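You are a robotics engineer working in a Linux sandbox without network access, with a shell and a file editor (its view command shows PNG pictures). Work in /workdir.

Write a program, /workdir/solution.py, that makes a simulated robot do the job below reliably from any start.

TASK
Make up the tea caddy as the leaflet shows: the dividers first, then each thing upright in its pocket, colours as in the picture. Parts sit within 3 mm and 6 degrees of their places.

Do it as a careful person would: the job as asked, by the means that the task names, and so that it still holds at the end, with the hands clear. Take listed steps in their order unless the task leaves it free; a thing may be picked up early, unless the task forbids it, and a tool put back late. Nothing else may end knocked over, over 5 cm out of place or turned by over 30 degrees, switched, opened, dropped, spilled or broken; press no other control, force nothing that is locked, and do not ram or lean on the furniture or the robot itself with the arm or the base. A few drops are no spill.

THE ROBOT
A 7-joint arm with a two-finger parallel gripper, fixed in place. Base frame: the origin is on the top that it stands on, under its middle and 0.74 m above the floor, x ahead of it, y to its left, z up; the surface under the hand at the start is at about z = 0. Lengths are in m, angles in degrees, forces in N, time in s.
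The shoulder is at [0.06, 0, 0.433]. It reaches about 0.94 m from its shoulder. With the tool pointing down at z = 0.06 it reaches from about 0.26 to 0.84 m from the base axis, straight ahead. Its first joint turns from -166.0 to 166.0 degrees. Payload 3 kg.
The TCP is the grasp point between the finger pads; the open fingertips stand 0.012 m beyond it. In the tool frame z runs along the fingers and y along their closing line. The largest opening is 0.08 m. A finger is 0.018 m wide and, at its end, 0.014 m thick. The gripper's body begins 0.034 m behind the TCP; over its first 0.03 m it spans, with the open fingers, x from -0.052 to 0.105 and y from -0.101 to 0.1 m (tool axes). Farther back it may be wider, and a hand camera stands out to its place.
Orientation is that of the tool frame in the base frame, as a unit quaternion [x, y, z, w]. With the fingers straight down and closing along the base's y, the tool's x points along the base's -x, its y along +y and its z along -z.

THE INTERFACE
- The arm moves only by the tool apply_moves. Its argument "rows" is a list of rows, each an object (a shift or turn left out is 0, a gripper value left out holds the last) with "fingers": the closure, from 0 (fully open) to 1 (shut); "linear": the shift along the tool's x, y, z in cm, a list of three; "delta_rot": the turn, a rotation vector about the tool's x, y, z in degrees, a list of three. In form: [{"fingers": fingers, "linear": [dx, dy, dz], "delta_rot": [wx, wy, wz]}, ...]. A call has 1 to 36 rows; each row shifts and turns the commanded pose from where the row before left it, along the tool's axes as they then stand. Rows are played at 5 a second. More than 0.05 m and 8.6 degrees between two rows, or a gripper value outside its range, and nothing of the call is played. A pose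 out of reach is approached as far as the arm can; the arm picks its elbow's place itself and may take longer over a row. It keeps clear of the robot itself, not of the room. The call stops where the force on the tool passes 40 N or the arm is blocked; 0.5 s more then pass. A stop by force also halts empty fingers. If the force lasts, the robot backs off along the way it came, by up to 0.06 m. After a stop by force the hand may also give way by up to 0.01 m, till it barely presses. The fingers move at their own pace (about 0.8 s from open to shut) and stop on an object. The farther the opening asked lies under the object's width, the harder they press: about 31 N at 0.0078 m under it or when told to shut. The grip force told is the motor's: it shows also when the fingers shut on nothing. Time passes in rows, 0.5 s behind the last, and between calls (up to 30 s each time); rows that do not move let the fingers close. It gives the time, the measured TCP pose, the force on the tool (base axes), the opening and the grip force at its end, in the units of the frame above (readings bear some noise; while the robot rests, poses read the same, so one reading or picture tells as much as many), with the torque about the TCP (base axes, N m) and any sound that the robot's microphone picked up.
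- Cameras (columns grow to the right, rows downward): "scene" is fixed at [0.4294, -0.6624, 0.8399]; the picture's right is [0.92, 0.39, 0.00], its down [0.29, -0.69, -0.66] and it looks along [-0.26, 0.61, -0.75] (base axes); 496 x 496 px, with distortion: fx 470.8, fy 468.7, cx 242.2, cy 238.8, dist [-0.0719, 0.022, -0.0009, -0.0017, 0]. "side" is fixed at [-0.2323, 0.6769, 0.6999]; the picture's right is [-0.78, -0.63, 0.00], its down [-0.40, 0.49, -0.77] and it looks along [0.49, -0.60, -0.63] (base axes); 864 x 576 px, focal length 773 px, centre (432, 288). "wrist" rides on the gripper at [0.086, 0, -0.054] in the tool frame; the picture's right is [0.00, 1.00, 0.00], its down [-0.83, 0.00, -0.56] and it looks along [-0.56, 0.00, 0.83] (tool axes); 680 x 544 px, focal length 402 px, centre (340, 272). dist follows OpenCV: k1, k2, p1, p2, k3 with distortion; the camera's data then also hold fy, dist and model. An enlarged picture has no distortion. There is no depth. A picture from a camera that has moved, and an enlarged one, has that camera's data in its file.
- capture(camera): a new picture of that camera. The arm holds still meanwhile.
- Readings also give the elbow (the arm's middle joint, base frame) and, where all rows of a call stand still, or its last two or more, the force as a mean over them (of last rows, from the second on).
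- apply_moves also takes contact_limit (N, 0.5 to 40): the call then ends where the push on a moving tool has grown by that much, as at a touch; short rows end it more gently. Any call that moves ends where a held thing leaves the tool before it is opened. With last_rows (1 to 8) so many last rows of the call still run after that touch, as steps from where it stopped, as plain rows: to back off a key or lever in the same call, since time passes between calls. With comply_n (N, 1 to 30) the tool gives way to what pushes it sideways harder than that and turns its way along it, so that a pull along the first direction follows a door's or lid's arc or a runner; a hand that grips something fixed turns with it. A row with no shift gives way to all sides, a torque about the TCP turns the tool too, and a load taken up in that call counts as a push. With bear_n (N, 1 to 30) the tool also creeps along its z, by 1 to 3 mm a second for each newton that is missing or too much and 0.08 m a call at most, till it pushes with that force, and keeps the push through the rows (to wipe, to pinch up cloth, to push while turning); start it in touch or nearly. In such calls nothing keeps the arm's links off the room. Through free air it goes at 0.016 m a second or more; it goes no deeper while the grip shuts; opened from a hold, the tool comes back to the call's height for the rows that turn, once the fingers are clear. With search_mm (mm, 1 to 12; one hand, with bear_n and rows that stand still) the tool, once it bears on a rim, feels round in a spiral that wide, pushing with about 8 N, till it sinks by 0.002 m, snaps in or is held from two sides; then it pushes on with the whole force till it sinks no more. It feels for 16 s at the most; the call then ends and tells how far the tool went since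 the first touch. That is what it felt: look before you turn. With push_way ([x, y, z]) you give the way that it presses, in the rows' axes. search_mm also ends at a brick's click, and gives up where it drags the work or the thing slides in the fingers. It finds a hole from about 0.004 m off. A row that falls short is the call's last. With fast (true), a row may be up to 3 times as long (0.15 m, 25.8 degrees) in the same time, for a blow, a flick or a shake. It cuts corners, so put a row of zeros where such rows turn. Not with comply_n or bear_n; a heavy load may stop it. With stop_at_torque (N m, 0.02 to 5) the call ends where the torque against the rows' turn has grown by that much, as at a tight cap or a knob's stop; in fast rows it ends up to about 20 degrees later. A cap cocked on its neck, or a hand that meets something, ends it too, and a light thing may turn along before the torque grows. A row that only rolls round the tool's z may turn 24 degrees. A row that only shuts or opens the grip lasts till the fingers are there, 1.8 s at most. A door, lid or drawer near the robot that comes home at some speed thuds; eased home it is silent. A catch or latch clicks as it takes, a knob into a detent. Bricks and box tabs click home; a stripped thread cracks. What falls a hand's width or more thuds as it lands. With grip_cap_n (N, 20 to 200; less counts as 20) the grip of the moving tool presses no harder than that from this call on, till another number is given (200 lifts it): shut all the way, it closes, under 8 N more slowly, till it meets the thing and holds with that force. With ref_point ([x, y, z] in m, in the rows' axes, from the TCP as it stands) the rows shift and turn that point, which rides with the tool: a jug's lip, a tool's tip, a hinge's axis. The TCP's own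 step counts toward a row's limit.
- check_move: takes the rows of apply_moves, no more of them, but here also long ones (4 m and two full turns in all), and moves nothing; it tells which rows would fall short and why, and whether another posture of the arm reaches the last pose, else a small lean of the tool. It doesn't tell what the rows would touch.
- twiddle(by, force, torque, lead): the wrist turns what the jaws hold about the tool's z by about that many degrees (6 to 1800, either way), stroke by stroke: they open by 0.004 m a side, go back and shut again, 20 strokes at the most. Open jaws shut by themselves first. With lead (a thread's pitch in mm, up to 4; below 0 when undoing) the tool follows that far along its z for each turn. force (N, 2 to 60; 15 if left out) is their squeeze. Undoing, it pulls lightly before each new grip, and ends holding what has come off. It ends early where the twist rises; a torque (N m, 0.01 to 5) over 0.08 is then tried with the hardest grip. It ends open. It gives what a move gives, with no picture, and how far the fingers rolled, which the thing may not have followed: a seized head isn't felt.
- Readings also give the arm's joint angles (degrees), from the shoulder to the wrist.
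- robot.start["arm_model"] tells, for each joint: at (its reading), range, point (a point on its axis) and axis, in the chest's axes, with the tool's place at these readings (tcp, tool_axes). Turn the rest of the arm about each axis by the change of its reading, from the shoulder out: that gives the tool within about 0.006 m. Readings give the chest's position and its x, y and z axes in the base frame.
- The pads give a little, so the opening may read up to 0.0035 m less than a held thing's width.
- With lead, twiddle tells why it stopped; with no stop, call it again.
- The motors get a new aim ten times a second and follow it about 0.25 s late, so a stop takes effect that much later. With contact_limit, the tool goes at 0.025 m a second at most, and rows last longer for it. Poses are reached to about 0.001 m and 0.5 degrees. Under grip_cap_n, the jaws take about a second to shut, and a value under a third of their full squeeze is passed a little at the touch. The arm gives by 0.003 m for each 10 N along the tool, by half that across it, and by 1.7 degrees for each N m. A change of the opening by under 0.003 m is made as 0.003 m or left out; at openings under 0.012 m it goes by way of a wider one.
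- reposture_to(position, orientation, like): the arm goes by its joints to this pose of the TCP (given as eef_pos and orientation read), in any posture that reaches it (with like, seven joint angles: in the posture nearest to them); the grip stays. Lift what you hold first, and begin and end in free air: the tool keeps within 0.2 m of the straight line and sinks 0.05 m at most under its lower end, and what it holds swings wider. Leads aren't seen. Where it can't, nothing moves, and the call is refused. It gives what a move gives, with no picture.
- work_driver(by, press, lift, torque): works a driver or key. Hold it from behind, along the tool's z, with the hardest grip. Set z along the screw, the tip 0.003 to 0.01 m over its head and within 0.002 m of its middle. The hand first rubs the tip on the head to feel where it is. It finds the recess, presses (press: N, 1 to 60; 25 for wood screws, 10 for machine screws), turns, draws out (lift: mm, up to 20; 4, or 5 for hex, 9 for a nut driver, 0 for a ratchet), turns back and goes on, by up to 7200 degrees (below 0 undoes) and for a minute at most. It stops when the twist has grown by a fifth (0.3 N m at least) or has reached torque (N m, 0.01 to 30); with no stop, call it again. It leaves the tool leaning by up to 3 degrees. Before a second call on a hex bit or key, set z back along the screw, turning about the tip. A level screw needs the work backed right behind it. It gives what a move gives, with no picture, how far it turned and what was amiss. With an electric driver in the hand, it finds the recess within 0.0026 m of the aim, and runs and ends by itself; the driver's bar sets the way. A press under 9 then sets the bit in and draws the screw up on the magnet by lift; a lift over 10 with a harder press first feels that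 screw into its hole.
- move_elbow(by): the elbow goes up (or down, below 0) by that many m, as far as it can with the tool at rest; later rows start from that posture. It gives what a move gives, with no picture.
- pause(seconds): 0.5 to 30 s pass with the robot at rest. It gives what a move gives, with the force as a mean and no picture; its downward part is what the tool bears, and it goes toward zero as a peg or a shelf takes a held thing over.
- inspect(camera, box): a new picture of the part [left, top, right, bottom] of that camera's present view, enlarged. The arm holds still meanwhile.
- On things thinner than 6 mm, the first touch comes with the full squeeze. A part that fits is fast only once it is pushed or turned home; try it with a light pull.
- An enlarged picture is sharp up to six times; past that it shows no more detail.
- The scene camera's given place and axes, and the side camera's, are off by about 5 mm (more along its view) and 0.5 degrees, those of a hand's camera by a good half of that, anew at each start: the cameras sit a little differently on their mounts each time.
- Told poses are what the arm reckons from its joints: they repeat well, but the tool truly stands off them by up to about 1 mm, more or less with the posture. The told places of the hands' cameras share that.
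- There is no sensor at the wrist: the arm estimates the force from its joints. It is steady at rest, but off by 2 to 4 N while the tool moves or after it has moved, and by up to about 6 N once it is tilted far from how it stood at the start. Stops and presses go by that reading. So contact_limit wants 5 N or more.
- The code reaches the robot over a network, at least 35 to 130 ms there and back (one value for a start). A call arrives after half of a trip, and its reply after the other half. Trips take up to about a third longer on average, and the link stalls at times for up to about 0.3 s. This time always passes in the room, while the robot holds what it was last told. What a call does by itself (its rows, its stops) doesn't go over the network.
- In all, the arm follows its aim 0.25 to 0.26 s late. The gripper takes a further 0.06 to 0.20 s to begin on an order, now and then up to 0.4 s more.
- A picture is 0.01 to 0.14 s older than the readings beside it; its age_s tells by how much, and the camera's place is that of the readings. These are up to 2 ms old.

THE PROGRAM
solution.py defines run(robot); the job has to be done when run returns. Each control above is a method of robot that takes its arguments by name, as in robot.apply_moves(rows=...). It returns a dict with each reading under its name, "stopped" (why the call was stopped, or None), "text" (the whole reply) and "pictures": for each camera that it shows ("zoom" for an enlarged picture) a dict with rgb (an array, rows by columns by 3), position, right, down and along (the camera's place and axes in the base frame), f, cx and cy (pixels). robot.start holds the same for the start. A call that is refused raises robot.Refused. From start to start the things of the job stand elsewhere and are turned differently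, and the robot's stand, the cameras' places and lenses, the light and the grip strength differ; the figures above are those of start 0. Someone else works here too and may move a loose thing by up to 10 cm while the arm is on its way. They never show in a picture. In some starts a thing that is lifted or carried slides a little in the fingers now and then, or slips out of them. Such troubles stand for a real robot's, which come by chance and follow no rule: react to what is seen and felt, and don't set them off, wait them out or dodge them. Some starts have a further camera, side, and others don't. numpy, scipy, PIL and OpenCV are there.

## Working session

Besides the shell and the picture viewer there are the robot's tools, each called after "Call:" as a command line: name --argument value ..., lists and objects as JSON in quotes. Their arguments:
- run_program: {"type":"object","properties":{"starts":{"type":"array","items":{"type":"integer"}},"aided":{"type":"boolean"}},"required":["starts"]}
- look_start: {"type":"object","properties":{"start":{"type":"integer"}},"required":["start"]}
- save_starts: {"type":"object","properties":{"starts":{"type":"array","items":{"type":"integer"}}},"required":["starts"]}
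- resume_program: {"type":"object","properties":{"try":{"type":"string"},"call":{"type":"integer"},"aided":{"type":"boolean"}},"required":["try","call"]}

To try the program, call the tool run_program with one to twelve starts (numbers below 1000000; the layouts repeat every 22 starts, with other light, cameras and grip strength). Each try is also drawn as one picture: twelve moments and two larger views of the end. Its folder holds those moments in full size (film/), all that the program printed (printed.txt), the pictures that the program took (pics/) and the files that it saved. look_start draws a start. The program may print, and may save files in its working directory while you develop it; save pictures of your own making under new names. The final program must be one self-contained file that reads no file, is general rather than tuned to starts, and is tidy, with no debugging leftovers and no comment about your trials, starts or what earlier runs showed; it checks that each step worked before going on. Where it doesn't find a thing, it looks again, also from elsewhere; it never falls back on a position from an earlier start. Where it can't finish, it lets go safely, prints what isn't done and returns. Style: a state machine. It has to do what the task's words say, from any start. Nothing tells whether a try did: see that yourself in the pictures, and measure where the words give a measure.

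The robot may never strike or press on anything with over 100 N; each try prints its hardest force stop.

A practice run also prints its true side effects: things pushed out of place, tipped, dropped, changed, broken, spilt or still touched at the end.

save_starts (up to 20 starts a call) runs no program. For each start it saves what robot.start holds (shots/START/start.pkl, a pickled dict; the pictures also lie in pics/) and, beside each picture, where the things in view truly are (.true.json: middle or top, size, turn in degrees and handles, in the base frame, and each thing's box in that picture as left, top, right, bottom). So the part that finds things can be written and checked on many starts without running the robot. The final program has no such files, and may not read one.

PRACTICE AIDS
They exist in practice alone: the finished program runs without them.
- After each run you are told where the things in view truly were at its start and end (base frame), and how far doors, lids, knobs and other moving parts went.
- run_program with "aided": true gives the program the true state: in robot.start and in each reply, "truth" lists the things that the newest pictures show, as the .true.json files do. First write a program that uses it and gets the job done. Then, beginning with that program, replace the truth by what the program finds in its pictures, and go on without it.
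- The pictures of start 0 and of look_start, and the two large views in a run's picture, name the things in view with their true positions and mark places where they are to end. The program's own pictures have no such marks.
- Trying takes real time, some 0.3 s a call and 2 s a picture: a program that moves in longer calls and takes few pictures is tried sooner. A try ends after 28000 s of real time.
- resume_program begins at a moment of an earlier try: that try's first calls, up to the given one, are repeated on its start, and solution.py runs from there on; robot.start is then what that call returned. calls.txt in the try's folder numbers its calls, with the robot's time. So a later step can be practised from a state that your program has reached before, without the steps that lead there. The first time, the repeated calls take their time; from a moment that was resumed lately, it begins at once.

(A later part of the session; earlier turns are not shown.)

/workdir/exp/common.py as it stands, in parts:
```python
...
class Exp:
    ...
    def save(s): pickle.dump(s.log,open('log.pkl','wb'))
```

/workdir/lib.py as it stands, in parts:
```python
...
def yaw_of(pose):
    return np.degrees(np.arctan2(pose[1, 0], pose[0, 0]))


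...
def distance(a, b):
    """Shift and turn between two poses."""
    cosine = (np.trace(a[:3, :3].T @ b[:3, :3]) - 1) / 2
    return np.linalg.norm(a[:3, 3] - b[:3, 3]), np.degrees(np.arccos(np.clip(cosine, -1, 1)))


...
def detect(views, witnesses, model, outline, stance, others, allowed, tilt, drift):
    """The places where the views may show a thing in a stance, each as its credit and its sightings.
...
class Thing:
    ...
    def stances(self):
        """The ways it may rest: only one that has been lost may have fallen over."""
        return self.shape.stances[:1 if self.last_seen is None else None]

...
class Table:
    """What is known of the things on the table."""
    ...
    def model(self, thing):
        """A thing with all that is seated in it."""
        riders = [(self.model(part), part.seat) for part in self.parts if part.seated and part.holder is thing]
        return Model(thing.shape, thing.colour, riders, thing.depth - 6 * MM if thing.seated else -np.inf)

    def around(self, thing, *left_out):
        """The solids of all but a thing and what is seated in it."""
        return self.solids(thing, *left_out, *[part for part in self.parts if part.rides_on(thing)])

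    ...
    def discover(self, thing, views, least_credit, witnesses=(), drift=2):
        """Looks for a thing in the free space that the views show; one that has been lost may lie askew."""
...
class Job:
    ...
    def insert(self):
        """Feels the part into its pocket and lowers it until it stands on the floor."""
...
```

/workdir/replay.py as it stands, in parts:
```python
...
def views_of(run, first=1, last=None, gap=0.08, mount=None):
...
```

Call:
run_program --starts '[413,414,421]' --aided true

```text
start 413: the program ran to its end; ended at 671 s after 475 calls; force stops 0; side effects: none; picture: runs/046_start413/film.png
truly, at the start (base frame, m): tea caddy middle [0.272, -0.052, 0.016], turned -79.0 degrees; long divider middle [0.39, 0.255, 0.015], turned -90.0 degrees; sugar pot lid middle [0.31, 0.185, 0.018], turned -90.0 degrees; short divider middle [0.34, 0.32, 0.015], turned -90.0 degrees; short divider middle [0.29, 0.32, 0.015], turned -90.0 degrees; purple coffee pod middle [0.306, -0.468, 0.02], turned -78.0 degrees; gold coffee pod middle [0.384, -0.468, 0.02], turned 168.0 degrees; teal coffee pod middle [0.114, -0.471, 0.016], turned 157.0 degrees; sugar pot middle [0.21, 0.185, 0.024], turned -90.0 degrees; pod block middle [0.21, 0.317, 0.021], turned -90.0 degrees; tea cup middle [0.269, -0.258, 0.035], turned 24.0 degrees; tea cup middle [0.273, -0.36, 0.035], turned -90.0 degrees; mint tea carton middle [0.12, -0.392, 0.032], turned 137.0 degrees; breakfast tea carton middle [0.364, -0.406, 0.036], turned 114.0 degrees; camomile tea carton middle [0.37, -0.259, 0.036], turned -90.0 degrees; jasmine tea carton middle [0.37, -0.323, 0.036], turned -90.0 degrees
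truly, at the end (base frame, m): tea caddy middle [0.277, -0.052, 0.016], turned -79.0 degrees; long divider middle [0.284, -0.051, 0.021], turned -79.0 degrees; sugar pot lid middle [0.25, -0.057, 0.057], turned -79.0 degrees; short divider middle [0.265, 0.005, 0.021], turned 11.0 degrees; short divider middle [0.288, -0.109, 0.021], turned 11.0 degrees; purple coffee pod middle [0.31, -0.044, 0.044], turned -142.0 degrees; gold coffee pod middle [0.305, -0.01, 0.044], turned 119.0 degrees; teal coffee pod middle [0.317, -0.079, 0.044], turned 138.0 degrees; sugar pot middle [0.25, -0.057, 0.03], turned -79.0 degrees; pod block middle [0.311, -0.045, 0.027], turned -79.0 degrees; tea cup middle [0.231, 0.035, 0.041], turned -160.0 degrees; tea cup middle [0.268, -0.148, 0.041], turned 57.0 degrees; mint tea carton middle [0.326, -0.122, 0.042], turned -79.0 degrees; breakfast tea carton middle [0.29, 0.062, 0.042], turned 101.0 degrees; camomile tea carton middle [0.296, 0.031, 0.042], turned -79.0 degrees; jasmine tea carton middle [0.332, -0.153, 0.042], turned -79.0 degrees
                                                                                                                                                                                                                                                                                                                                                                                                                                                                              
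                                                                                                                                                                                                                                                                                                                                                                                                                                                                                                                                                                                                                                                                                                                                                                                                                                                                                                                                                                                                                                                                                                                                                                                                                                                                                                                                                                                                                                                                                                                                                                                                                                                                                                                                                                                                                                                                                                                                                                                                                                                                               

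END calls 475 pics 166 t=671 cpu=91

start 414: the program ran to its end; ended at 718 s after 510 calls; force stops 0; side effects: none; picture: runs/046_start414/film.png
truly, at the start (base frame, m): tea caddy middle [0.295, 0.05, 0.016], turned -91.0 degrees; long divider middle [0.39, 0.355, 0.015], turned -90.0 degrees; sugar pot lid middle [0.31, 0.285, 0.018], turned -90.0 degrees; short divider middle [0.34, 0.42, 0.015], turned -90.0 degrees; short divider middle [0.29, 0.42, 0.015], turned -90.0 degrees; purple coffee pod middle [0.207, -0.315, 0.02], turned -103.0 degrees; gold coffee pod middle [0.245, -0.373, 0.02], turned 122.0 degrees; teal coffee pod middle [0.177, -0.376, 0.02], turned -2.0 degrees; sugar pot middle [0.21, 0.285, 0.024], turned -90.0 degrees; pod block middle [0.21, 0.417, 0.021], turned -90.0 degrees; tea cup middle [0.239, -0.166, 0.035], turned -11.0 degrees; tea cup middle [0.296, -0.264, 0.035], turned -70.0 degrees; mint tea carton middle [0.343, -0.355, 0.036], turned 39.0 degrees; breakfast tea carton middle [0.37, -0.287, 0.036], turned -90.0 degrees; camomile tea carton middle [0.37, -0.159, 0.036], turned -90.0 degrees; jasmine tea carton middle [0.37, -0.223, 0.036], turned -90.0 degrees
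truly, at the end (base frame, m): tea caddy middle [0.253, 0.051, 0.016], turned -90.0 degrees; long divider middle [0.26, 0.051, 0.021], turned -90.0 degrees; sugar pot lid middle [0.225, 0.052, 0.057], turned 90.0 degrees; short divider middle [0.253, 0.109, 0.021], turned -1.0 degrees; short divider middle [0.252, -0.007, 0.021], turned 0.0 degrees; purple coffee pod middle [0.287, 0.052, 0.044], turned 31.0 degrees; gold coffee pod middle [0.289, 0.087, 0.044], turned -59.0 degrees; teal coffee pod middle [0.288, 0.016, 0.044], turned -80.0 degrees; sugar pot middle [0.226, 0.052, 0.03], turned 90.0 degrees; pod block middle [0.287, 0.051, 0.027], turned -90.0 degrees; tea cup middle [0.225, 0.144, 0.041], turned 18.0 degrees; tea cup middle [0.224, -0.041, 0.041], turned -160.0 degrees; mint tea carton middle [0.287, -0.025, 0.042], turned -90.0 degrees; breakfast tea carton middle [0.288, 0.161, 0.042], turned -90.0 degrees; camomile tea carton middle [0.288, 0.128, 0.042], turned 89.0 degrees; jasmine tea carton middle [0.286, -0.057, 0.042], turned -91.0 degrees
                                                                                                                                                                                                                                                                                                                                                                                                                                                                             
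                                                                                                                                                                                                                                                                                                                                                                                                                                                                                                                                                                                                                                                                                                                                                                                                                                                                                                                                                                                                                                                                                                                                                                                                                                                                                                                                                                                                                                                                                                                                                                                                                                                                                                                                                                                                                                                                                                                                                                                                                                                                               

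END calls 510 pics 176 t=718 cpu=103

start 421: the program ran to its end; ended at 50 s after 29 calls; force stops 0; side effects: none; picture: runs/046_start421/film.png
truly, at the start (base frame, m): tea caddy middle [0.319, 0.0, 0.016], turned 89.0 degrees; long divider middle [0.39, 0.305, 0.015], turned -90.0 degrees; sugar pot lid middle [0.31, 0.235, 0.018], turned -90.0 degrees; short divider middle [0.34, 0.37, 0.015], turned -90.0 degrees; short divider middle [0.29, 0.37, 0.015], turned -90.0 degrees; purple coffee pod middle [0.202, -0.383, 0.02], turned -84.0 degrees; gold coffee pod middle [0.113, -0.329, 0.016], turned 32.0 degrees; teal coffee pod middle [0.262, -0.403, 0.02], turned -166.0 degrees; sugar pot middle [0.21, 0.235, 0.024], turned -90.0 degrees; pod block middle [0.21, 0.367, 0.021], turned -90.0 degrees; tea cup middle [0.284, -0.197, 0.035], turned -169.0 degrees; tea cup middle [0.273, -0.31, 0.035], turned -90.0 degrees; mint tea carton middle [0.37, -0.401, 0.036], turned -90.0 degrees; breakfast tea carton middle [0.37, -0.337, 0.036], turned -90.0 degrees; camomile tea carton middle [0.37, -0.209, 0.036], turned -90.0 degrees; jasmine tea carton middle [0.37, -0.273, 0.036], turned -90.0 degrees
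truly, at the end (base frame, m): tea caddy middle [0.319, 0.0, 0.016], turned 89.0 degrees; long divider middle [0.39, 0.305, 0.015], turned -90.0 degrees; sugar pot lid middle [0.31, 0.235, 0.018], turned -90.0 degrees; short divider middle [0.34, 0.37, 0.015], turned -90.0 degrees; short divider middle [0.29, 0.37, 0.015], turned -90.0 degrees; purple coffee pod middle [0.202, -0.383, 0.02], turned -84.0 degrees; gold coffee pod middle [0.113, -0.329, 0.016], turned 32.0 degrees; teal coffee pod middle [0.262, -0.403, 0.02], turned -166.0 degrees; sugar pot middle [0.21, 0.235, 0.024], turned -90.0 degrees; pod block middle [0.21, 0.367, 0.021], turned -90.0 degrees; tea cup middle [0.284, -0.197, 0.035], turned -169.0 degrees; tea cup middle [0.273, -0.31, 0.035], turned -90.0 degrees; mint tea carton middle [0.37, -0.401, 0.036], turned -90.0 degrees; breakfast tea carton middle [0.37, -0.337, 0.036], turned -90.0 degrees; camomile tea carton middle [0.37, -0.209, 0.036], turned -90.0 degrees; jasmine tea carton middle [0.37, -0.273, 0.036], turned -90.0 degrees
                                                                                                                                                                                                                                                                                                                                                                                                                                                                                  
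                                                                                                                                                                                                                                                                                                                                                                                                                                                                                                                                                                                                                                                                                                                                                                                                                                                                                                                                                                                                                                                                                                                                                                                                                                                                                                                                                                                                                                                                                                                                                                                                                                                                                                                                                                                                                                                                                                                                                                                                                                                                               

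END calls 29 pics 9 t=50 cpu=19
```

```bash
cd /workdir; grep -v "^ *$" runs/046_start421/printed.txt | cut -c1-150 | head -40; for r in 413 414; do echo == $r; grep -A3 "PULL\|^SLIDE" runs/046_start$r/printed.txt | cut -c1-150 | grep -v "^--\|^APPR\|^CHOOSE"; grep "^FINAL\|^[a-z].*: " runs/046_start$r/printed.txt; done; cat runs/046_start421/calls.txt | cut -c1-130 | tail -30
```

```text
SURVEY  #0 t=0 cpu=0 
   mount [0. 0. 0. 0. 0. 0.]
   caddy [324.6  -1.7   5.4] -90.5 facing 0.0
   leaflet None  
   tub None  
   long divider None  
   left divider None  facing 0.0
   right divider None  facing 0.0
   pod block None  
   purple pod None  
   gold pod None  
   teal pod None  
   red carton None  
   yellow carton None  
   blue carton None  
   green carton None  
   sugar pot None  
   lid None  
   left cup None  
   right cup None  
RETIRE  #29 t=50 cpu=19 
Not in place: long divider, left divider, right divider, pod block, purple pod, gold pod, teal pod, red carton, yellow carton, blue carton, green cart
FINAL BAD long divider 314.9 mm 1 deg tilt 0; left divider 428.6 mm 91 deg tilt 0; right divider 312.7 mm 91 deg tilt 0; pod block 373.9 mm 1 deg tilt
END calls 29 pics 9 t=50 cpu=19
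== 413
   PULL by 0.036315242640898825 room 0.026315242640898823 [0.   0.06 0.03]
   plan caddy grip [ 0. 64. 32.] yaw 180 lean -0 cost 94 spot
   p8 caddy sup [0.76 0.76] len 1060 moved [ 0.12 -0.11  0.51 -0.04] err [-0.88 -0.45 -0.45] yaw -0.10 tilt 0.03/0
SLIDE caddy #32 t=68 cpu=27 
   p10 caddy sup [0.69 0.68] len 1068 moved [-0.15 -0.4  -0.41  0.05] err [-1.11  0.24 -0.41] yaw 0.08 tilt 0.06/0
   plan caddy grip [ 0. 64. 32.] yaw 180 lean -0 cost 76 spot
SLIDE caddy #44 t=86 cpu=29 
   p13 caddy sup [0.77 0.77] len 1054 moved [ 0.21  0.48 -0.4   0.03] err [-1.47  0.22 -0.4 ] yaw 0.23 tilt 0.04/0
   plan long divider grip [ 0.  0. 22.] yaw 180 lean -0 cost 141 
   PULL impossible
   plan purple pod grip [ 0.   0.  32.2] yaw 60 lean -0 cost 273 
   p54 purple pod sup [0.84 0.86] len 96 moved [-0.07  0.55  0.39 -0.  ] err [-0.53  0.38 -0.77] yaw 0.00 tilt 0.01/0
   PULL impossible
   plan sugar pot grip [ 0.  0. 43.] yaw 270 lean -0 cost 456 
   p124 sugar pot sup [0.67 0.67] len 821 moved [-0.9  -0.18  0.57  0.07] err [-2.27 -0.03 -0.65] yaw 0.18 tilt 0.13/0
FINAL OK worst 1.9
== 414
   PULL by 0.08228916107045466 room 0.07228916107045466 [0.   0.06 0.03]
   plan caddy grip [ 0. 64. 32.] yaw 360 lean -0 cost 220 spot
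   p8 caddy sup [0.62 0.62] len 1132 moved [-0.47 -0.93 -0.   -0.02] err [-0.83 -1.4  -1.36] yaw 0.19 tilt 0.15/0
SLIDE caddy #32 t=71 cpu=27 
   p10 caddy sup [0.62 0.62] len 1129 moved [-0.19 -0.25 -0.66  0.  ] err [-1.24 -1.61 -0.66] yaw 0.35 tilt 0.02/0
   plan caddy grip [ 0. 64. 32.] yaw 360 lean -0 cost 92 spot
SLIDE caddy #44 t=90 cpu=28 
   p13 caddy sup [0.7 0.7] len 1095 moved [ 0.11  0.35 -0.86 -0.06] err [-1.46 -1.24 -0.86] yaw -0.46 tilt 0.05/0
   plan long divider grip [ 0.  0. 22.] yaw 360 lean 12 cost 311 
   PULL impossible
   plan purple pod grip [ 0.   0.  36.7] yaw 150 lean 12 cost 277 
   p56 purple pod sup [0.77 0.78] len 98 moved [-0.7   0.92  0.36 -0.  ] err [-1.04  0.22 -1.35] yaw 0.00 tilt 0.01/0
   PULL impossible
   plan sugar pot grip [ 0.  0. 43.] yaw 90 lean -12 cost 427 
   p134 sugar pot sup [0.68 0.68] len 821 moved [ 1.45 -1.22 -0.49  0.01] err [ 0.89 -1.43 -1.46] yaw 0.06 tilt 0.09/0
teal pod: not where it was
FINAL OK worst 1.9
1 1.4 s apply_moves
2 3.5 s reposture_to
3 4.5 s apply_moves
4 4.7 s capture
5 7.0 s reposture_to
6 8.0 s apply_moves
7 8.1 s capture
8 11.0 s reposture_to
9 12.0 s apply_moves
10 12.1 s capture
11 13.5 s reposture_to
12 14.6 s apply_moves
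13 14.7 s capture
14 20.5 s reposture_to
15 21.6 s apply_moves
16 21.6 s capture
17 24.9 s reposture_to
18 25.9 s apply_moves
19 26.0 s capture
20 30.1 s reposture_to
21 31.2 s apply_moves
22 31.2 s capture
23 36.6 s reposture_to
24 38.4 s apply_moves
25 38.5 s capture
26 45.1 s reposture_to
27 48.5 s reposture_to
28 49.5 s apply_moves
29 49.6 s capture
```

```bash
cd /workdir; cat src/40_detect.py; grep -n "LEAFLET\|def leaflet_shape" -A3 src/20_shapes.py; cat mont.py | head -20
```

```text
# --------------------------------------------------------------- detection

TRAY = 4 * MM


class Features:
    """What a search needs of a view: colours, straight lines and the directions of edges."""

    def __init__(self, view):
        self.view, self.masks = view, {}
        self.hsv = cv2.cvtColor(cv2.GaussianBlur(view.image, (0, 0), 0.8), cv2.COLOR_RGB2HSV)
        self.free = np.ones(self.hsv.shape[:2], np.uint8)
        for solid in placed(view.tool, finger_solids(view.gap, 2 * MM)):
            corners = view.project(moved(solid.pose, lattice(*[(-h, h) for h in solid.half])))[0]
            cv2.fillConvexPoly(self.free, cv2.convexHull(corners.astype(np.int32)), 0)
        self.free[[0, -1]] = self.free[:, [0, -1]] = 0

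    @cached_property
    def grain(self):
        """Per pixel, a number whose angle is twice the gradient's and whose size nears 1 on a clear edge."""
        smooth = cv2.GaussianBlur(vivid(self.view.image), (0, 0), 0.8)
        slope = (cv2.Sobel(smooth, -1, 1, 0) + 1j * cv2.Sobel(smooth, -1, 0, 1)) / 8
        doubled = (slope ** 2).sum(2)
        doubled /= np.abs(doubled) + (0.08 * (cv2.blur(smooth.mean(2), (5, 5)) + 18)) ** 2
        return ndimage.gaussian_filter(doubled, 0.7) * self.free

    @cached_property
    def segments(self):
        shades = (16 * np.sqrt(vivid(self.view.image).clip(0, 250))).astype(np.uint8)
        found = [cv2.createLineSegmentDetector().detect(shades[..., channel].copy())[0] for channel in (0, 2)]
        return np.vstack([np.empty((0, 2, 2))] + [ends.reshape(-1, 2, 2) for ends in found if ends is not None])

    def mask(self, colour):
        if colour not in self.masks:
            self.masks[colour] = colour.matches(self.hsv) * self.free
        return self.masks[colour]

    def ground(self, pixels, height):
        """Where the rays of these pixels meet a level plane."""
        camera = self.view.camera
        rays = (pixels - self.view.centre) / self.view.focal @ camera[:3, :2].T + camera[:3, 2]
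        return camera[:2, 3] + rays[..., :2] * (camera[2, 3] - height) / np.maximum(-rays[..., 2:], 0.05)

    def guesses(self, shape, colour, foot):
        """Rows of x, y and yaw that put a side of the shape on a line, or its round top on its colour."""
        if not shape.sides:
            rows, columns = np.nonzero(self.mask(colour)[::2, ::2])
            return np.c_[self.ground(2.0 * np.c_[columns, rows], foot + shape.size[2]), np.zeros(len(rows))]
        out = []
        for side in shape.sides:
            span, ends = side[1] - side[0], self.ground(self.segments, foot + side[0, 2])
            ends = np.vstack([ends, ends[:, ::-1]])
            run, length = ends[:, 1] - ends[:, 0], np.linalg.norm(span)
            spare = length - np.linalg.norm(run, axis=1)
            slides = np.arange(-length / 2, length / 2, max(2.5 * MM, length / 80))
            fitting = (spare > -0.15 * length) & (spare < 0.75 * length) & (length > 0.01)
            which, slide = np.nonzero((np.abs(slides) < np.abs(spare)[:, None] / 2 + 4 * MM) & fitting[:, None])
            yaws = np.degrees(np.arctan2(run[which, 1], run[which, 0]) - np.arctan2(span[1], span[0]))
            middles = ends[which].mean(1) + unit(run[which]) * slides[slide, None]
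            out.append(np.c_[middles - (turn(2, yaws) @ side.mean(0))[:, :2], yaws])
        return np.vstack(out)

    def pixels(self, guesses, points):
        """Where a shape's points show for each guess, as complex numbers."""
        yaws, (x, y, z) = np.radians(guesses[:, 2]), points.T
        terms = np.c_[guesses[:, :2], np.cos(yaws), np.sin(yaws), np.ones(len(yaws))].astype(np.float32)
        back, none = inverse(self.view.camera)[:3], np.zeros(len(points))
        one = none + 1
        world = np.array([[one, none, none, none], [none, one, none, none], [x, y, none, none],
                          [-y, x, none, none], [none, none, z, one]])
        across, down, depth = terms @ np.einsum("ij,tjp->itp", back, world).astype(np.float32)
        return (across + 1j * down) * (self.view.focal / np.maximum(depth, 1e-3)) + complex(*self.view.centre)

    def index(self, pixels):
        width, height = self.view.size
        return (pixels.imag + 0.5).clip(0, height - 1).astype(int), (pixels.real + 0.5).clip(0, width - 1).astype(int)

    def coloured(self, guesses, points, colour):
        """For each guess, the share of these points that have the colour."""
        index = self.index(self.pixels(guesses, points))
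        return self.mask(colour)[index].sum(1) / np.maximum(self.free[index].sum(1), 0.5 * len(points))

    def candidates(self, shape, colour, foot, allowed, count=4):
        """The poses, among the allowed, at which the picture looks most like the shape."""
        guesses = self.guesses(shape, colour, foot)
        points, tangents = shape.edges["point"] + foot * Z, shape.edges["tangent"]
        score = self.coloured(guesses, shape.skin + foot * Z, colour)
        upper = (shape.edges["normals"][..., 2].max(1) > 0.3) | shape.edges["outline"]
        for axis, least in enumerate((0.55, 0.12)):
            guesses, score = guesses[score > least], score[score > least]
            group = np.flatnonzero(upper & (np.abs(tangents[:, axis]) > 0.45))
            group = group[::max(1, len(group) // 14)]
            pixels = self.pixels(guesses, points[group])
            along = np.conj(self.pixels(guesses, points[group] + 2 * MM * tangents[group]) - pixels)
            index = self.index(pixels)
            match = -(self.grain[index] * along ** 2).real / (np.abs(along) ** 2 + 1e-6)
            score *= 0.1 + np.maximum(match.sum(1), 0) / np.maximum(self.free[index].sum(1), 0.6 * len(group))
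        order = np.argsort(-score)[:5000]
        guesses, out = guesses[order[(score[order] > 0.05) & allowed(self.view, guesses[order, :2])]], []
        while len(guesses) and len(out) < count:
            out.append(flat(*guesses[0, :2], foot, guesses[0, 2]))
            guesses = guesses[np.linalg.norm(guesses[:, :2] - guesses[0, :2], axis=1) > 0.012]
        return out


def credit(sighting, shape, colour, others):
    """How much a sighting speaks for the thing being there; below 0 it speaks against it."""
    features, skin = sighting.view.features, moved(sighting.pose, shape.skin)
    index = features.index(features.pixels(np.zeros((1, 3)), skin))
    shown = features.free[index] * ~hidden(sighting.view.camera[:3, 3], skin, others)
    share = (features.mask(colour)[index] * shown).sum() / max(shown.sum(), 1)
    weight = min(1, 5 * sighting.length / (shape.edges["length"] @ shape.edges["trust"]), 2 * shown.mean())
    return (sighting.support * min(1, share / 0.85) - 0.35) * weight


def facing_by_gaps(sighting, shape, others):
    """Above 0 if the shape's gaps show where the sighting has them, below 0 if they show on the other side."""
    view, axis, total = sighting.view, shape.gap_axis, 0.0
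    for gap in shape.gaps:
        strip = gap + np.array([-1, 0, 1])[:, None, None] * SLOT_WIDTH * MM * axis
        spots = moved(sighting.pose, np.vstack([strip, strip * (1 - 2 * axis)]))
        if view.sees(spots.reshape(-1, 3), placed(sighting.pose, shape.solids) + others).all():
            colours = vivid(view.sample(view.project(spots)[0])).mean(1).reshape(2, 3, 3)
            here, opposite = np.linalg.norm(np.diff(colours, axis=1), axis=2).min(1)
            total += (here - opposite) / (colours.mean() + 18)
    return total


def facing_by_prints(sighting, shape, others):
    """Above 0 if the shape's lettering shows where the sighting has it, below 0 if it shows at the other end."""
    view, total = sighting.view, 0.0
    for rows in shape.prints:
        spots = moved(sighting.pose, [rows, rows * (1, 1, -1) + shape.size * Z])
        outward = sighting.pose[:3, :3] @ unit(rows.mean((0, 1)) * (1, 1, 0))
        faced = outward @ unit(view.camera[:3, 3] - spots.mean((0, 1, 2))) > 0.35
        if faced and view.sees(spots.reshape(-1, 3), others).all():
            colours = np.array([view.sample(pixels) for pixels in view.project(spots)[0]])
            paleness = (colours.min(3) + 8) / (colours.max(3) + 8)
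            here, opposite = (paleness - np.median(paleness, 2, keepdims=True)).std((1, 2))
            total += (here - opposite) / (here + opposite + 0.01)
    return total


def detect(views, witnesses, model, outline, stance, others, allowed, tilt, drift):
    """The places where the views may show a thing in a stance, each as its credit and its sightings.

    The witnesses are further views that only confirm.  The tilt is how many degrees it may be out of its
    stance, and the drift how many mm the views may disagree by.
    """
    found, shape, colour = [], model.shape, model.colour
    for view in views:
        for spot in view.features.candidates(outline, colour, TRAY / 2, allowed):
            if any(distance(spot @ stance, group[0].pose)[0] < (drift + 3) * MM for _, group in found):
                continue
            first = fit(view, model, spot @ stance, doubt(2, 2, tilt, 2), others)
            if credit(first, shape, colour, others) > 0 and allowed(view, (first.pose @ inverse(stance))[None, :2, 3]):
                group = [first] + [fit(other, model, first.pose, doubt(drift, 2, tilt, 1), others)
                                   for other in views + witnesses if other is not view]
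                credits = np.array([credit(sighting, shape, colour, others) for sighting in group])
                found.append((credits.sum(), list(compress(group, credits > 0))))
    return found


261:def leaflet_shape():
262-    """A board that leans back by 30 degrees from its foot, on a stand."""
263-    corners = np.array([(-210, 0, 4), (210, 0, 4), (210, 150, 264), (-210, 150, 264)])
264-    shape, front = Shape((420, 195, 265), 360), turn(0, 60) @ Z
--
294:LEAFLET = leaflet_shape()
295-TUB = tub_shape()
296-
297-
import pickle,numpy as np,cv2
def mont(ss,cam,name,w,h,cols):
    ims=[]
    for s in ss:
        d=pickle.load(open(f'shots/{s}/start.pkl','rb'))
        im=cv2.resize(d['pictures'][cam]['rgb'][...,::-1],(w,h),interpolation=cv2.INTER_AREA).copy()
        cv2.putText(im,str(s),(5,25),0,0.9,(0,0,255),2); ims.append(im)
    while len(ims)%cols: ims.append(ims[0]*0)
    cv2.imwrite(name,np.vstack([np.hstack(ims[i:i+cols]) for i in range(0,len(ims),cols)]))
mont(range(12),'scene','v/sc0.png',480,480,4)
mont(list(range(12,24)),'scene','v/sc1.png',480,480,4)
mont(range(12),'side','v/sd0.png',640,426,3)
mont(range(12),'wrist','v/w0.png',480,384,4)
```

```bash
cd /workdir; python3 - <<'EOF'
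import glob
from PIL import Image
fs=sorted(glob.glob('runs/046_start421/pics/*_wrist.png'))[1:]
W,H=453,362
im=Image.new('RGB',(3*W,3*H))
for i,f in enumerate(fs[:9]): im.paste(Image.open(f).resize((W,H)),((i%3)*W,(i//3)*H))
im.save('v/m.png')
EOF
```

```text
(no output)
```

View /workdir/v/m.png

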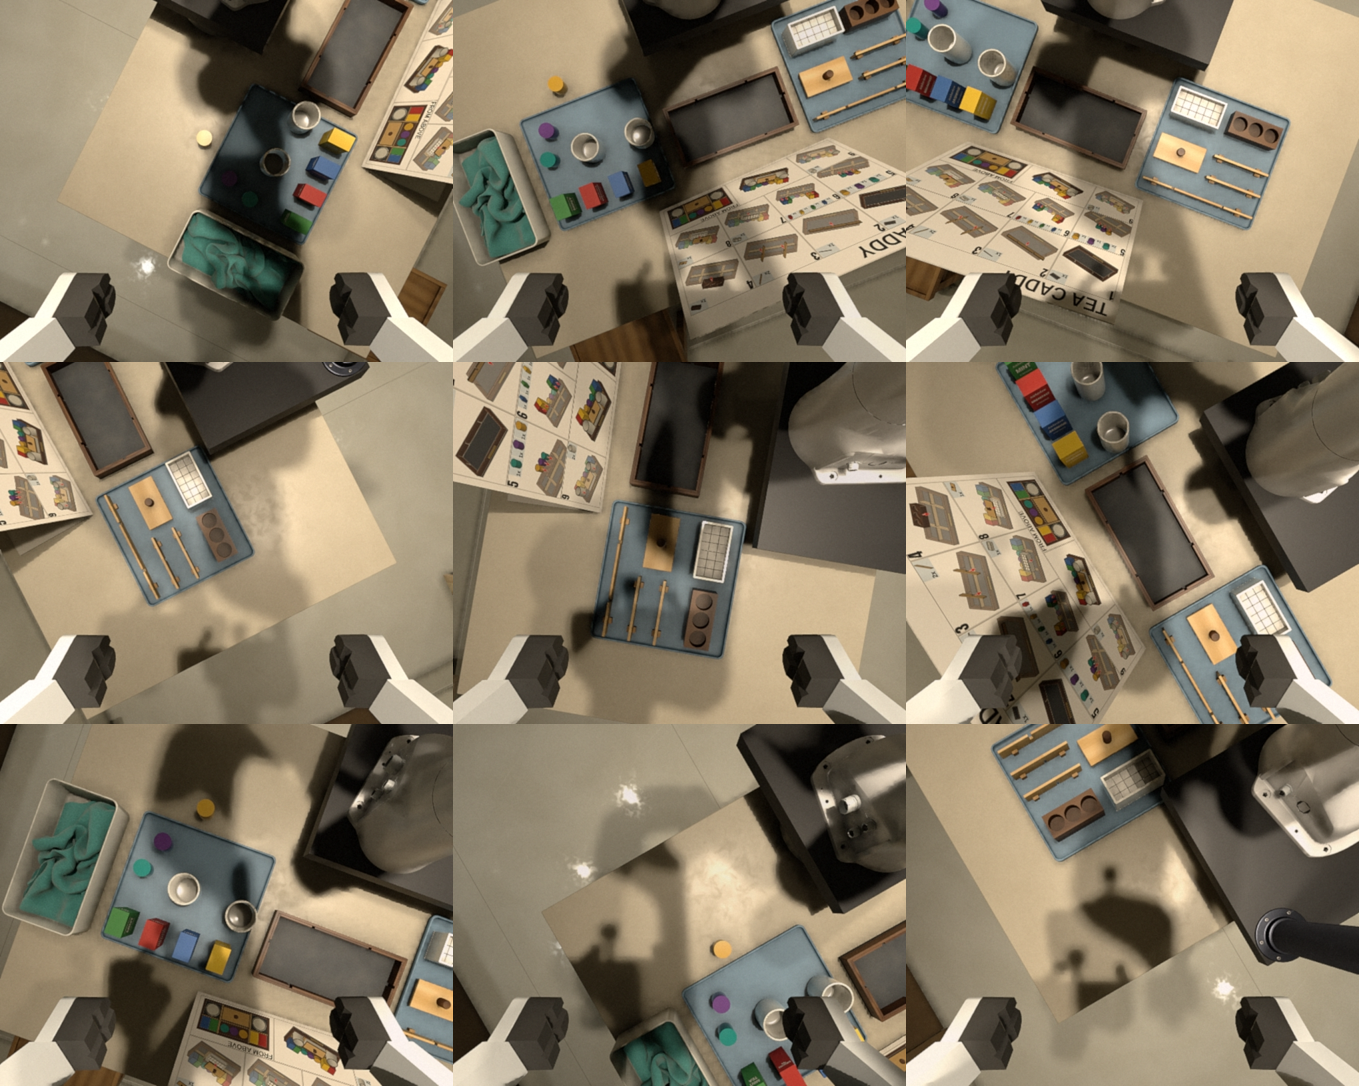

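```bash
cd /workdir; sed -n 261,272p src/20_shapes.py; grep -n "def fit" -A45 src/30_vision.py | head -90; cat > tleaf.py <<'EOF'
import sys, glob, pickle, os
from replay import *
import lib
def credits(views, thing, t, drift=5):
    others = t.around(thing)
    def allowed(view, spots):
        reach = np.hypot(*spots.T); return (reach > 0.12) & (reach < 0.9)
    found = detect(views, [], t.model(thing), *thing.stances[0], others, allowed, 0.2, drift)
    found = sorted([(c, max(g, key=lambda s: s.support * s.length).pose) for c, g in found if g], key=lambda e: -e[0])
    return found
def unique_runs():
    seen = {}
    for r in sorted(glob.glob('runs/0*_start*')):
        if int(r[5:8]) >= 20 and len(glob.glob(r + '/pics/*_wrist.png')) >= 8: seen[int(r.split('start')[1])] = r
    return seen
def main(part, parts=2):
    out = {}
    for n, r in sorted(unique_runs().items())[part::parts]:
        views = views_of(r, 1, 5); t = Table()
        c = credits(views, t.caddy, t)
        t.discover(t.caddy, views, 0.3, drift=5)
        l = credits(views, t.leaflet, t)
        f = lambda e: '%.2f (%d %d %d)' % (e[0], e[1][0, 3] * 1000, e[1][1, 3] * 1000, yaw_of(e[1]))
        rival = lambda L: [e for e in L if distance(e[1], L[0][1])[0] > 0.025][:1]
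        print(n, n % 22, 'caddy', *map(f, c[:1]), '| leaf', *map(f, l[:1] + rival(l)), flush=True)
EOF
(python3 -c "import sys; sys.path.insert(0,'.'); import tleaf; tleaf.main(0)" > /tmp/l0.txt 2>&1 &); python3 -c "import sys; sys.path.insert(0,'.'); import tleaf; tleaf.main(1)" > /tmp/l1.txt 2>&1; sleep 15; cat /tmp/l0.txt /tmp/l1.txt | wc -l; cat /tmp/l0.txt /tmp/l1.txt | sort -t'|' -k2.7,2.10n | head -32;  cat /tmp/l0.txt /tmp/l1.txt | sort -k4,4n | head -5
```

```text
def leaflet_shape():
    """A board that leans back by 30 degrees from its foot, on a stand."""
    corners = np.array([(-210, 0, 4), (210, 0, 4), (210, 150, 264), (-210, 150, 264)])
    shape, front = Shape((420, 195, 265), 360), turn(0, 60) @ Z
    for start, end in zip(corners, np.roll(corners, -1, 0)):
        outward = np.cross(unit(end - start), front)
        shape.line(start, end, unit(outward + 9 * front), unit(outward - 9 * front), 12)
    shape.sides = [corners[:2] * MM, corners[2:] * MM]
    shape.solids.append(Solid(frame((0, 0.101, 0.119), turn(0, 60)), (0.21, 0.15, 0.03)))
    return shape


216:def fit(view, model, guess, prior, others=()):
217-    """Fits a model to a picture, near a guess whose covariance is the prior."""
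218-    root, stiffness, spread = np.linalg.cholesky(prior), np.linalg.inv(prior), np.sqrt(np.diag(prior))
219-    nothing = Sighting(view, guess, np.zeros((6, 6)), np.zeros(6), 0.0, 0.0)
220-
221-    def settled(pose, widths):
222-        trace = Trace(view, model, pose, others, 2.5 * MM)
223-        if trace.count < FEWEST_POINTS:
224-            return nothing
225-        lever, back, change = trace.lever(pose[:3, 3]), nudge_between(pose, guess), np.zeros(6)
226-        for width in widths:
227-            places, found = trace.match(lever @ change, width)
228-            weighted = lever.T * found * trace.weights / (4 * MM) / trace.error ** 2
229-            normal, moment = weighted @ lever, weighted @ places
230-            change = np.linalg.solve(normal + stiffness, moment + stiffness @ back)
231-        found = trace.match(lever @ change, 1)[1]
232-        overall = found @ trace.shares(lever @ root)
233-        level_axes = np.delete(pose[:3, :3], np.abs(pose[2, :3]).argmax(), 1)
234-        fixing = trace.weights[:, None] * (unit(trace.slope) @ level_axes) ** 2
235-        support = (overall + ((found @ fixing + 4 * MM * overall) / (fixing.sum(0) + 4 * MM)).min()) / 2
236-        return Sighting(view, nudged(pose, change), normal, moment - normal @ change, support, trace.weights.sum())
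237-
238-    def merit(sighting):
239-        change = nudge_between(guess, sighting.pose)
240-        return sighting.support - SURPRISE * change @ stiffness @ change
241-
242-    reach = 3 * (spread[:3].max() + spread[3:].max() * model.shape.size.max() / 2) + MM
243-    wide = Trace(view, model, guess, others, reach)
244-    if wide.count < FEWEST_POINTS:
245-        return nothing
246-    lever = wide.lever(guess[:3, 3])
247-    starts = likely_nudges(wide, lever, root, wide.shares(lever @ root))
248-    best = max((settled(nudged(guess, start), (2.6, 2, 1.5, 1.2, 1)) for start in starts), key=merit)
249-    return settled(best.pose, (1.3, 1, 1))
250-
251-
252-def carried_along(origin, pose):
253-    """How a pose is nudged when it rides on a frame that is nudged about an origin."""
254-    out = np.eye(6)
255-    out[:3, 3:] = np.cross(np.eye(3), pose[:3, 3] - origin).T
256-    return out
257-
258-
259-def doubt_in_hand(tool, pose, spreads):
260-    """The covariance of a nudge of a held thing, from spreads in mm and degrees about the pads' axes."""
261-    change = carried_along((tool @ PADS)[:3, 3], pose) @ np.kron(np.diag([MM, np.radians(1)]), tool[:3, :3]) * spreads
Still running in the background as job /tmp/bash_jobs.1000/ebd1f82a3fef (pid 11644).
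```

```bash
cd /workdir; wc -l /tmp/l0.txt /tmp/l1.txt; cat /tmp/l0.txt /tmp/l1.txt | sort -t'|' -k2.7,2.10n | head -24;  cat /tmp/l0.txt /tmp/l1.txt | sort -k4,4n | head -4; top -bn1 | head -12
```

```text
  40 /tmp/l0.txt
  40 /tmp/l1.txt
  80 total
402 6 caddy 0.59 (261 -252 -91) | leaf 0.70 (455 -228 -89) 0.09 (205 -86 0)
410 14 caddy 1.15 (279 -73 50) | leaf 0.70 (395 -251 -134) 0.23 (566 -505 45)
125 15 caddy 0.69 (296 -6 -85) | leaf 0.71 (455 12 -91) -0.03 (-51 211 179)
405 9 caddy 0.65 (317 -55 -99) | leaf 0.78 (458 -9 -90) -0.02 (-61 214 179)
115 5 caddy 0.89 (258 107 -86) | leaf 0.80 (439 69 -88) -0.03 (181 268 0)
131 21 caddy 1.57 (307 -85 45) | leaf 0.83 (412 -220 -133) 0.22 (614 -441 46)
13 13 caddy 1.02 (317 158 -85) | leaf 0.88 (447 117 -90) 0.09 (34 210 179)
300 14 caddy 1.61 (286 -74 -129) | leaf 0.95 (389 -261 -133) 0.29 (131 -161 135)
401 5 caddy 1.17 (262 108 -86) | leaf 0.96 (445 61 -89) 0.01 (206 -66 -179)
122 12 caddy 1.03 (300 160 89) | leaf 0.98 (442 148 -90) 0.12 (206 -14 179)
304 18 caddy 0.99 (294 49 -90) | leaf 0.99 (443 16 -87) 0.13 (417 444 -90)
21 21 caddy 1.48 (313 -87 45) | leaf 1.00 (415 -221 -133) 0.22 (133 -164 135)
308 0 caddy 0.89 (283 49 -87) | leaf 1.02 (445 59 -88) 0.06 (359 19 -88)
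116 6 caddy 0.76 (258 -246 87) | leaf 1.04 (448 -226 -89) 0.17 (204 -79 0)
206 8 caddy 1.13 (296 155 -94) | leaf 1.05 (455 110 -89) 0.17 (758 62 90)
404 8 caddy 1.07 (297 153 -94) | leaf 1.07 (456 107 -89) 0.19 (753 97 90)
43 21 caddy 1.56 (310 -85 45) | leaf 1.09 (412 -219 -133) 0.26 (452 -378 -133)
14 14 caddy 1.39 (279 -76 -129) | leaf 1.10 (388 -250 -134) 0.22 (584 -477 45)
6 6 caddy 0.80 (263 -250 88) | leaf 1.11 (456 -228 -89) 0.21 (207 -84 0)
301 15 caddy 1.37 (289 -6 -85) | leaf 1.12 (449 13 -91) 0.18 (203 166 0)
10 10 caddy 1.35 (307 147 -85) | leaf 1.14 (454 134 -91) 0.17 (747 33 88)
307 21 caddy 1.46 (311 -80 45) | leaf 1.15 (418 -215 -133) 0.26 (693 106 -134)
414 18 caddy 1.15 (296 51 -90) | leaf 1.15 (446 17 -87) 0.13 (416 446 -89)
114 4 caddy 1.05 (295 45 -82) | leaf 1.16 (450 30 -91) 0.13 (414 462 -89)
402 6 caddy 0.59 (261 -252 -91) | leaf 0.70 (455 -228 -89) 0.09 (205 -86 0)
405 9 caddy 0.65 (317 -55 -99) | leaf 0.78 (458 -9 -90) -0.02 (-61 214 179)
125 15 caddy 0.69 (296 -6 -85) | leaf 0.71 (455 12 -91) -0.03 (-51 211 179)
303 17 caddy 0.71 (272 -49 100) | leaf 1.16 (454 -19 -91) 0.04 (-60 215 -179)
top - 04:18:55 up 11:31,  0 users,  load average: 5.16, 4.54, 3.37
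Tasks: 84 total, 4 running, 78 sleep, 2 d-sleep, 0 stopped, 0 zombie
%Cpu(s):  0.5 us, 71.8 sy,  0.0 ni,  0.3 id, 12.3 wa,  0.0 hi,  2.0 si, 13.1 st 
MiB Mem :   3984.7 total,     83.9 free,   3900.8 used,     54.5 buff/cache     
MiB Swap:      0.0 total,      0.0 free,      0.0 used.     83.9 avail Mem 

  PID USER      PR  NI    VIRT    RES    SHR S  %CPU  %MEM     TIME+ COMMAND
   51 root      20   0       0      0      0 R   6.9   0.0   7:22.15 kswapd0
  440 root      20   0   38384  20396   2852 R   1.4   0.5   6:00.60 python3.13
11651 agent     20   0 2437228   1.9g   1224 R   1.2  47.7   8:58.51 python3.13
11652 agent     20   0 2404240   1.8g   1196 D   1.2  46.9   9:00.18 python3.13
11748 agent     20   0    7028    584    420 D   0.8   0.0   0:01.00 head
```

```bash
kill 11651 11652 2>/dev/null; kill -- -$(cat /tmp/bash_jobs.1000/ebd1f82a3fef/pid) 2>/dev/null; sleep 2; ps aux --sort=-rss | head -8 | cut -c1-160; free -m; cd /workdir; ls; wc -l src/*
```

```text
USER       PID %CPU %MEM    VSZ   RSS TTY      STAT START   TIME COMMAND
root         1  0.8  0.3  67536 14832 ?        S<Ll Dec27   5:35 /process_api --firecracker-init --addr 0.0.0.0:2024 --max-ws-buffer-size 32768 --block-local-co
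agent    11771  0.0  0.1   7112  4240 ?        R    04:20   0:00 ps aux --sort=-rss
agent    11773  0.0  0.0   7696  3316 ?        S    04:20   0:00 cut -c1-160
agent    11772  0.0  0.0   7696  3280 ?        S    04:20   0:00 head -8
agent    11765  0.4  0.0   5808  2704 ?        S    04:20   0:00 bash /dev/fd/3
agent      445  0.0  0.0   6068  2620 ?        Ss   Dec27   0:01 bash /dev/fd/3
               total        used        free      shared  buff/cache   available
Mem:            3984         414        3661          13          66        3570
Swap:              0           0           0
ba.py
body.py
build.sh
crop.py
dev.py
devr.py
devv.py
dims.py
dims2.py
exp
explib.py
fin.py
kin.py
lib.py
mont.py
offs.py
old
pics
replay.py
runs
sd.sh
shots
solution.py
src
start0
sub.py
summ.py
summ.txt
summ2.py
tasm.py
tdet.py
tfall.py
tfit.py
tleaf.py
tnear.py
tplan.py
tpod.py
tshow.py
tsur.py
twb.py
twb2.py
v
   142 src/00_head.py
   128 src/10_kin.py
   297 src/20_shapes.py
   289 src/30_vision.py
   163 src/40_detect.py
   229 src/50_plan.py
   260 src/60_parts.py
   112 src/70_arm.py
   608 src/80_job.py
  2228 total
```

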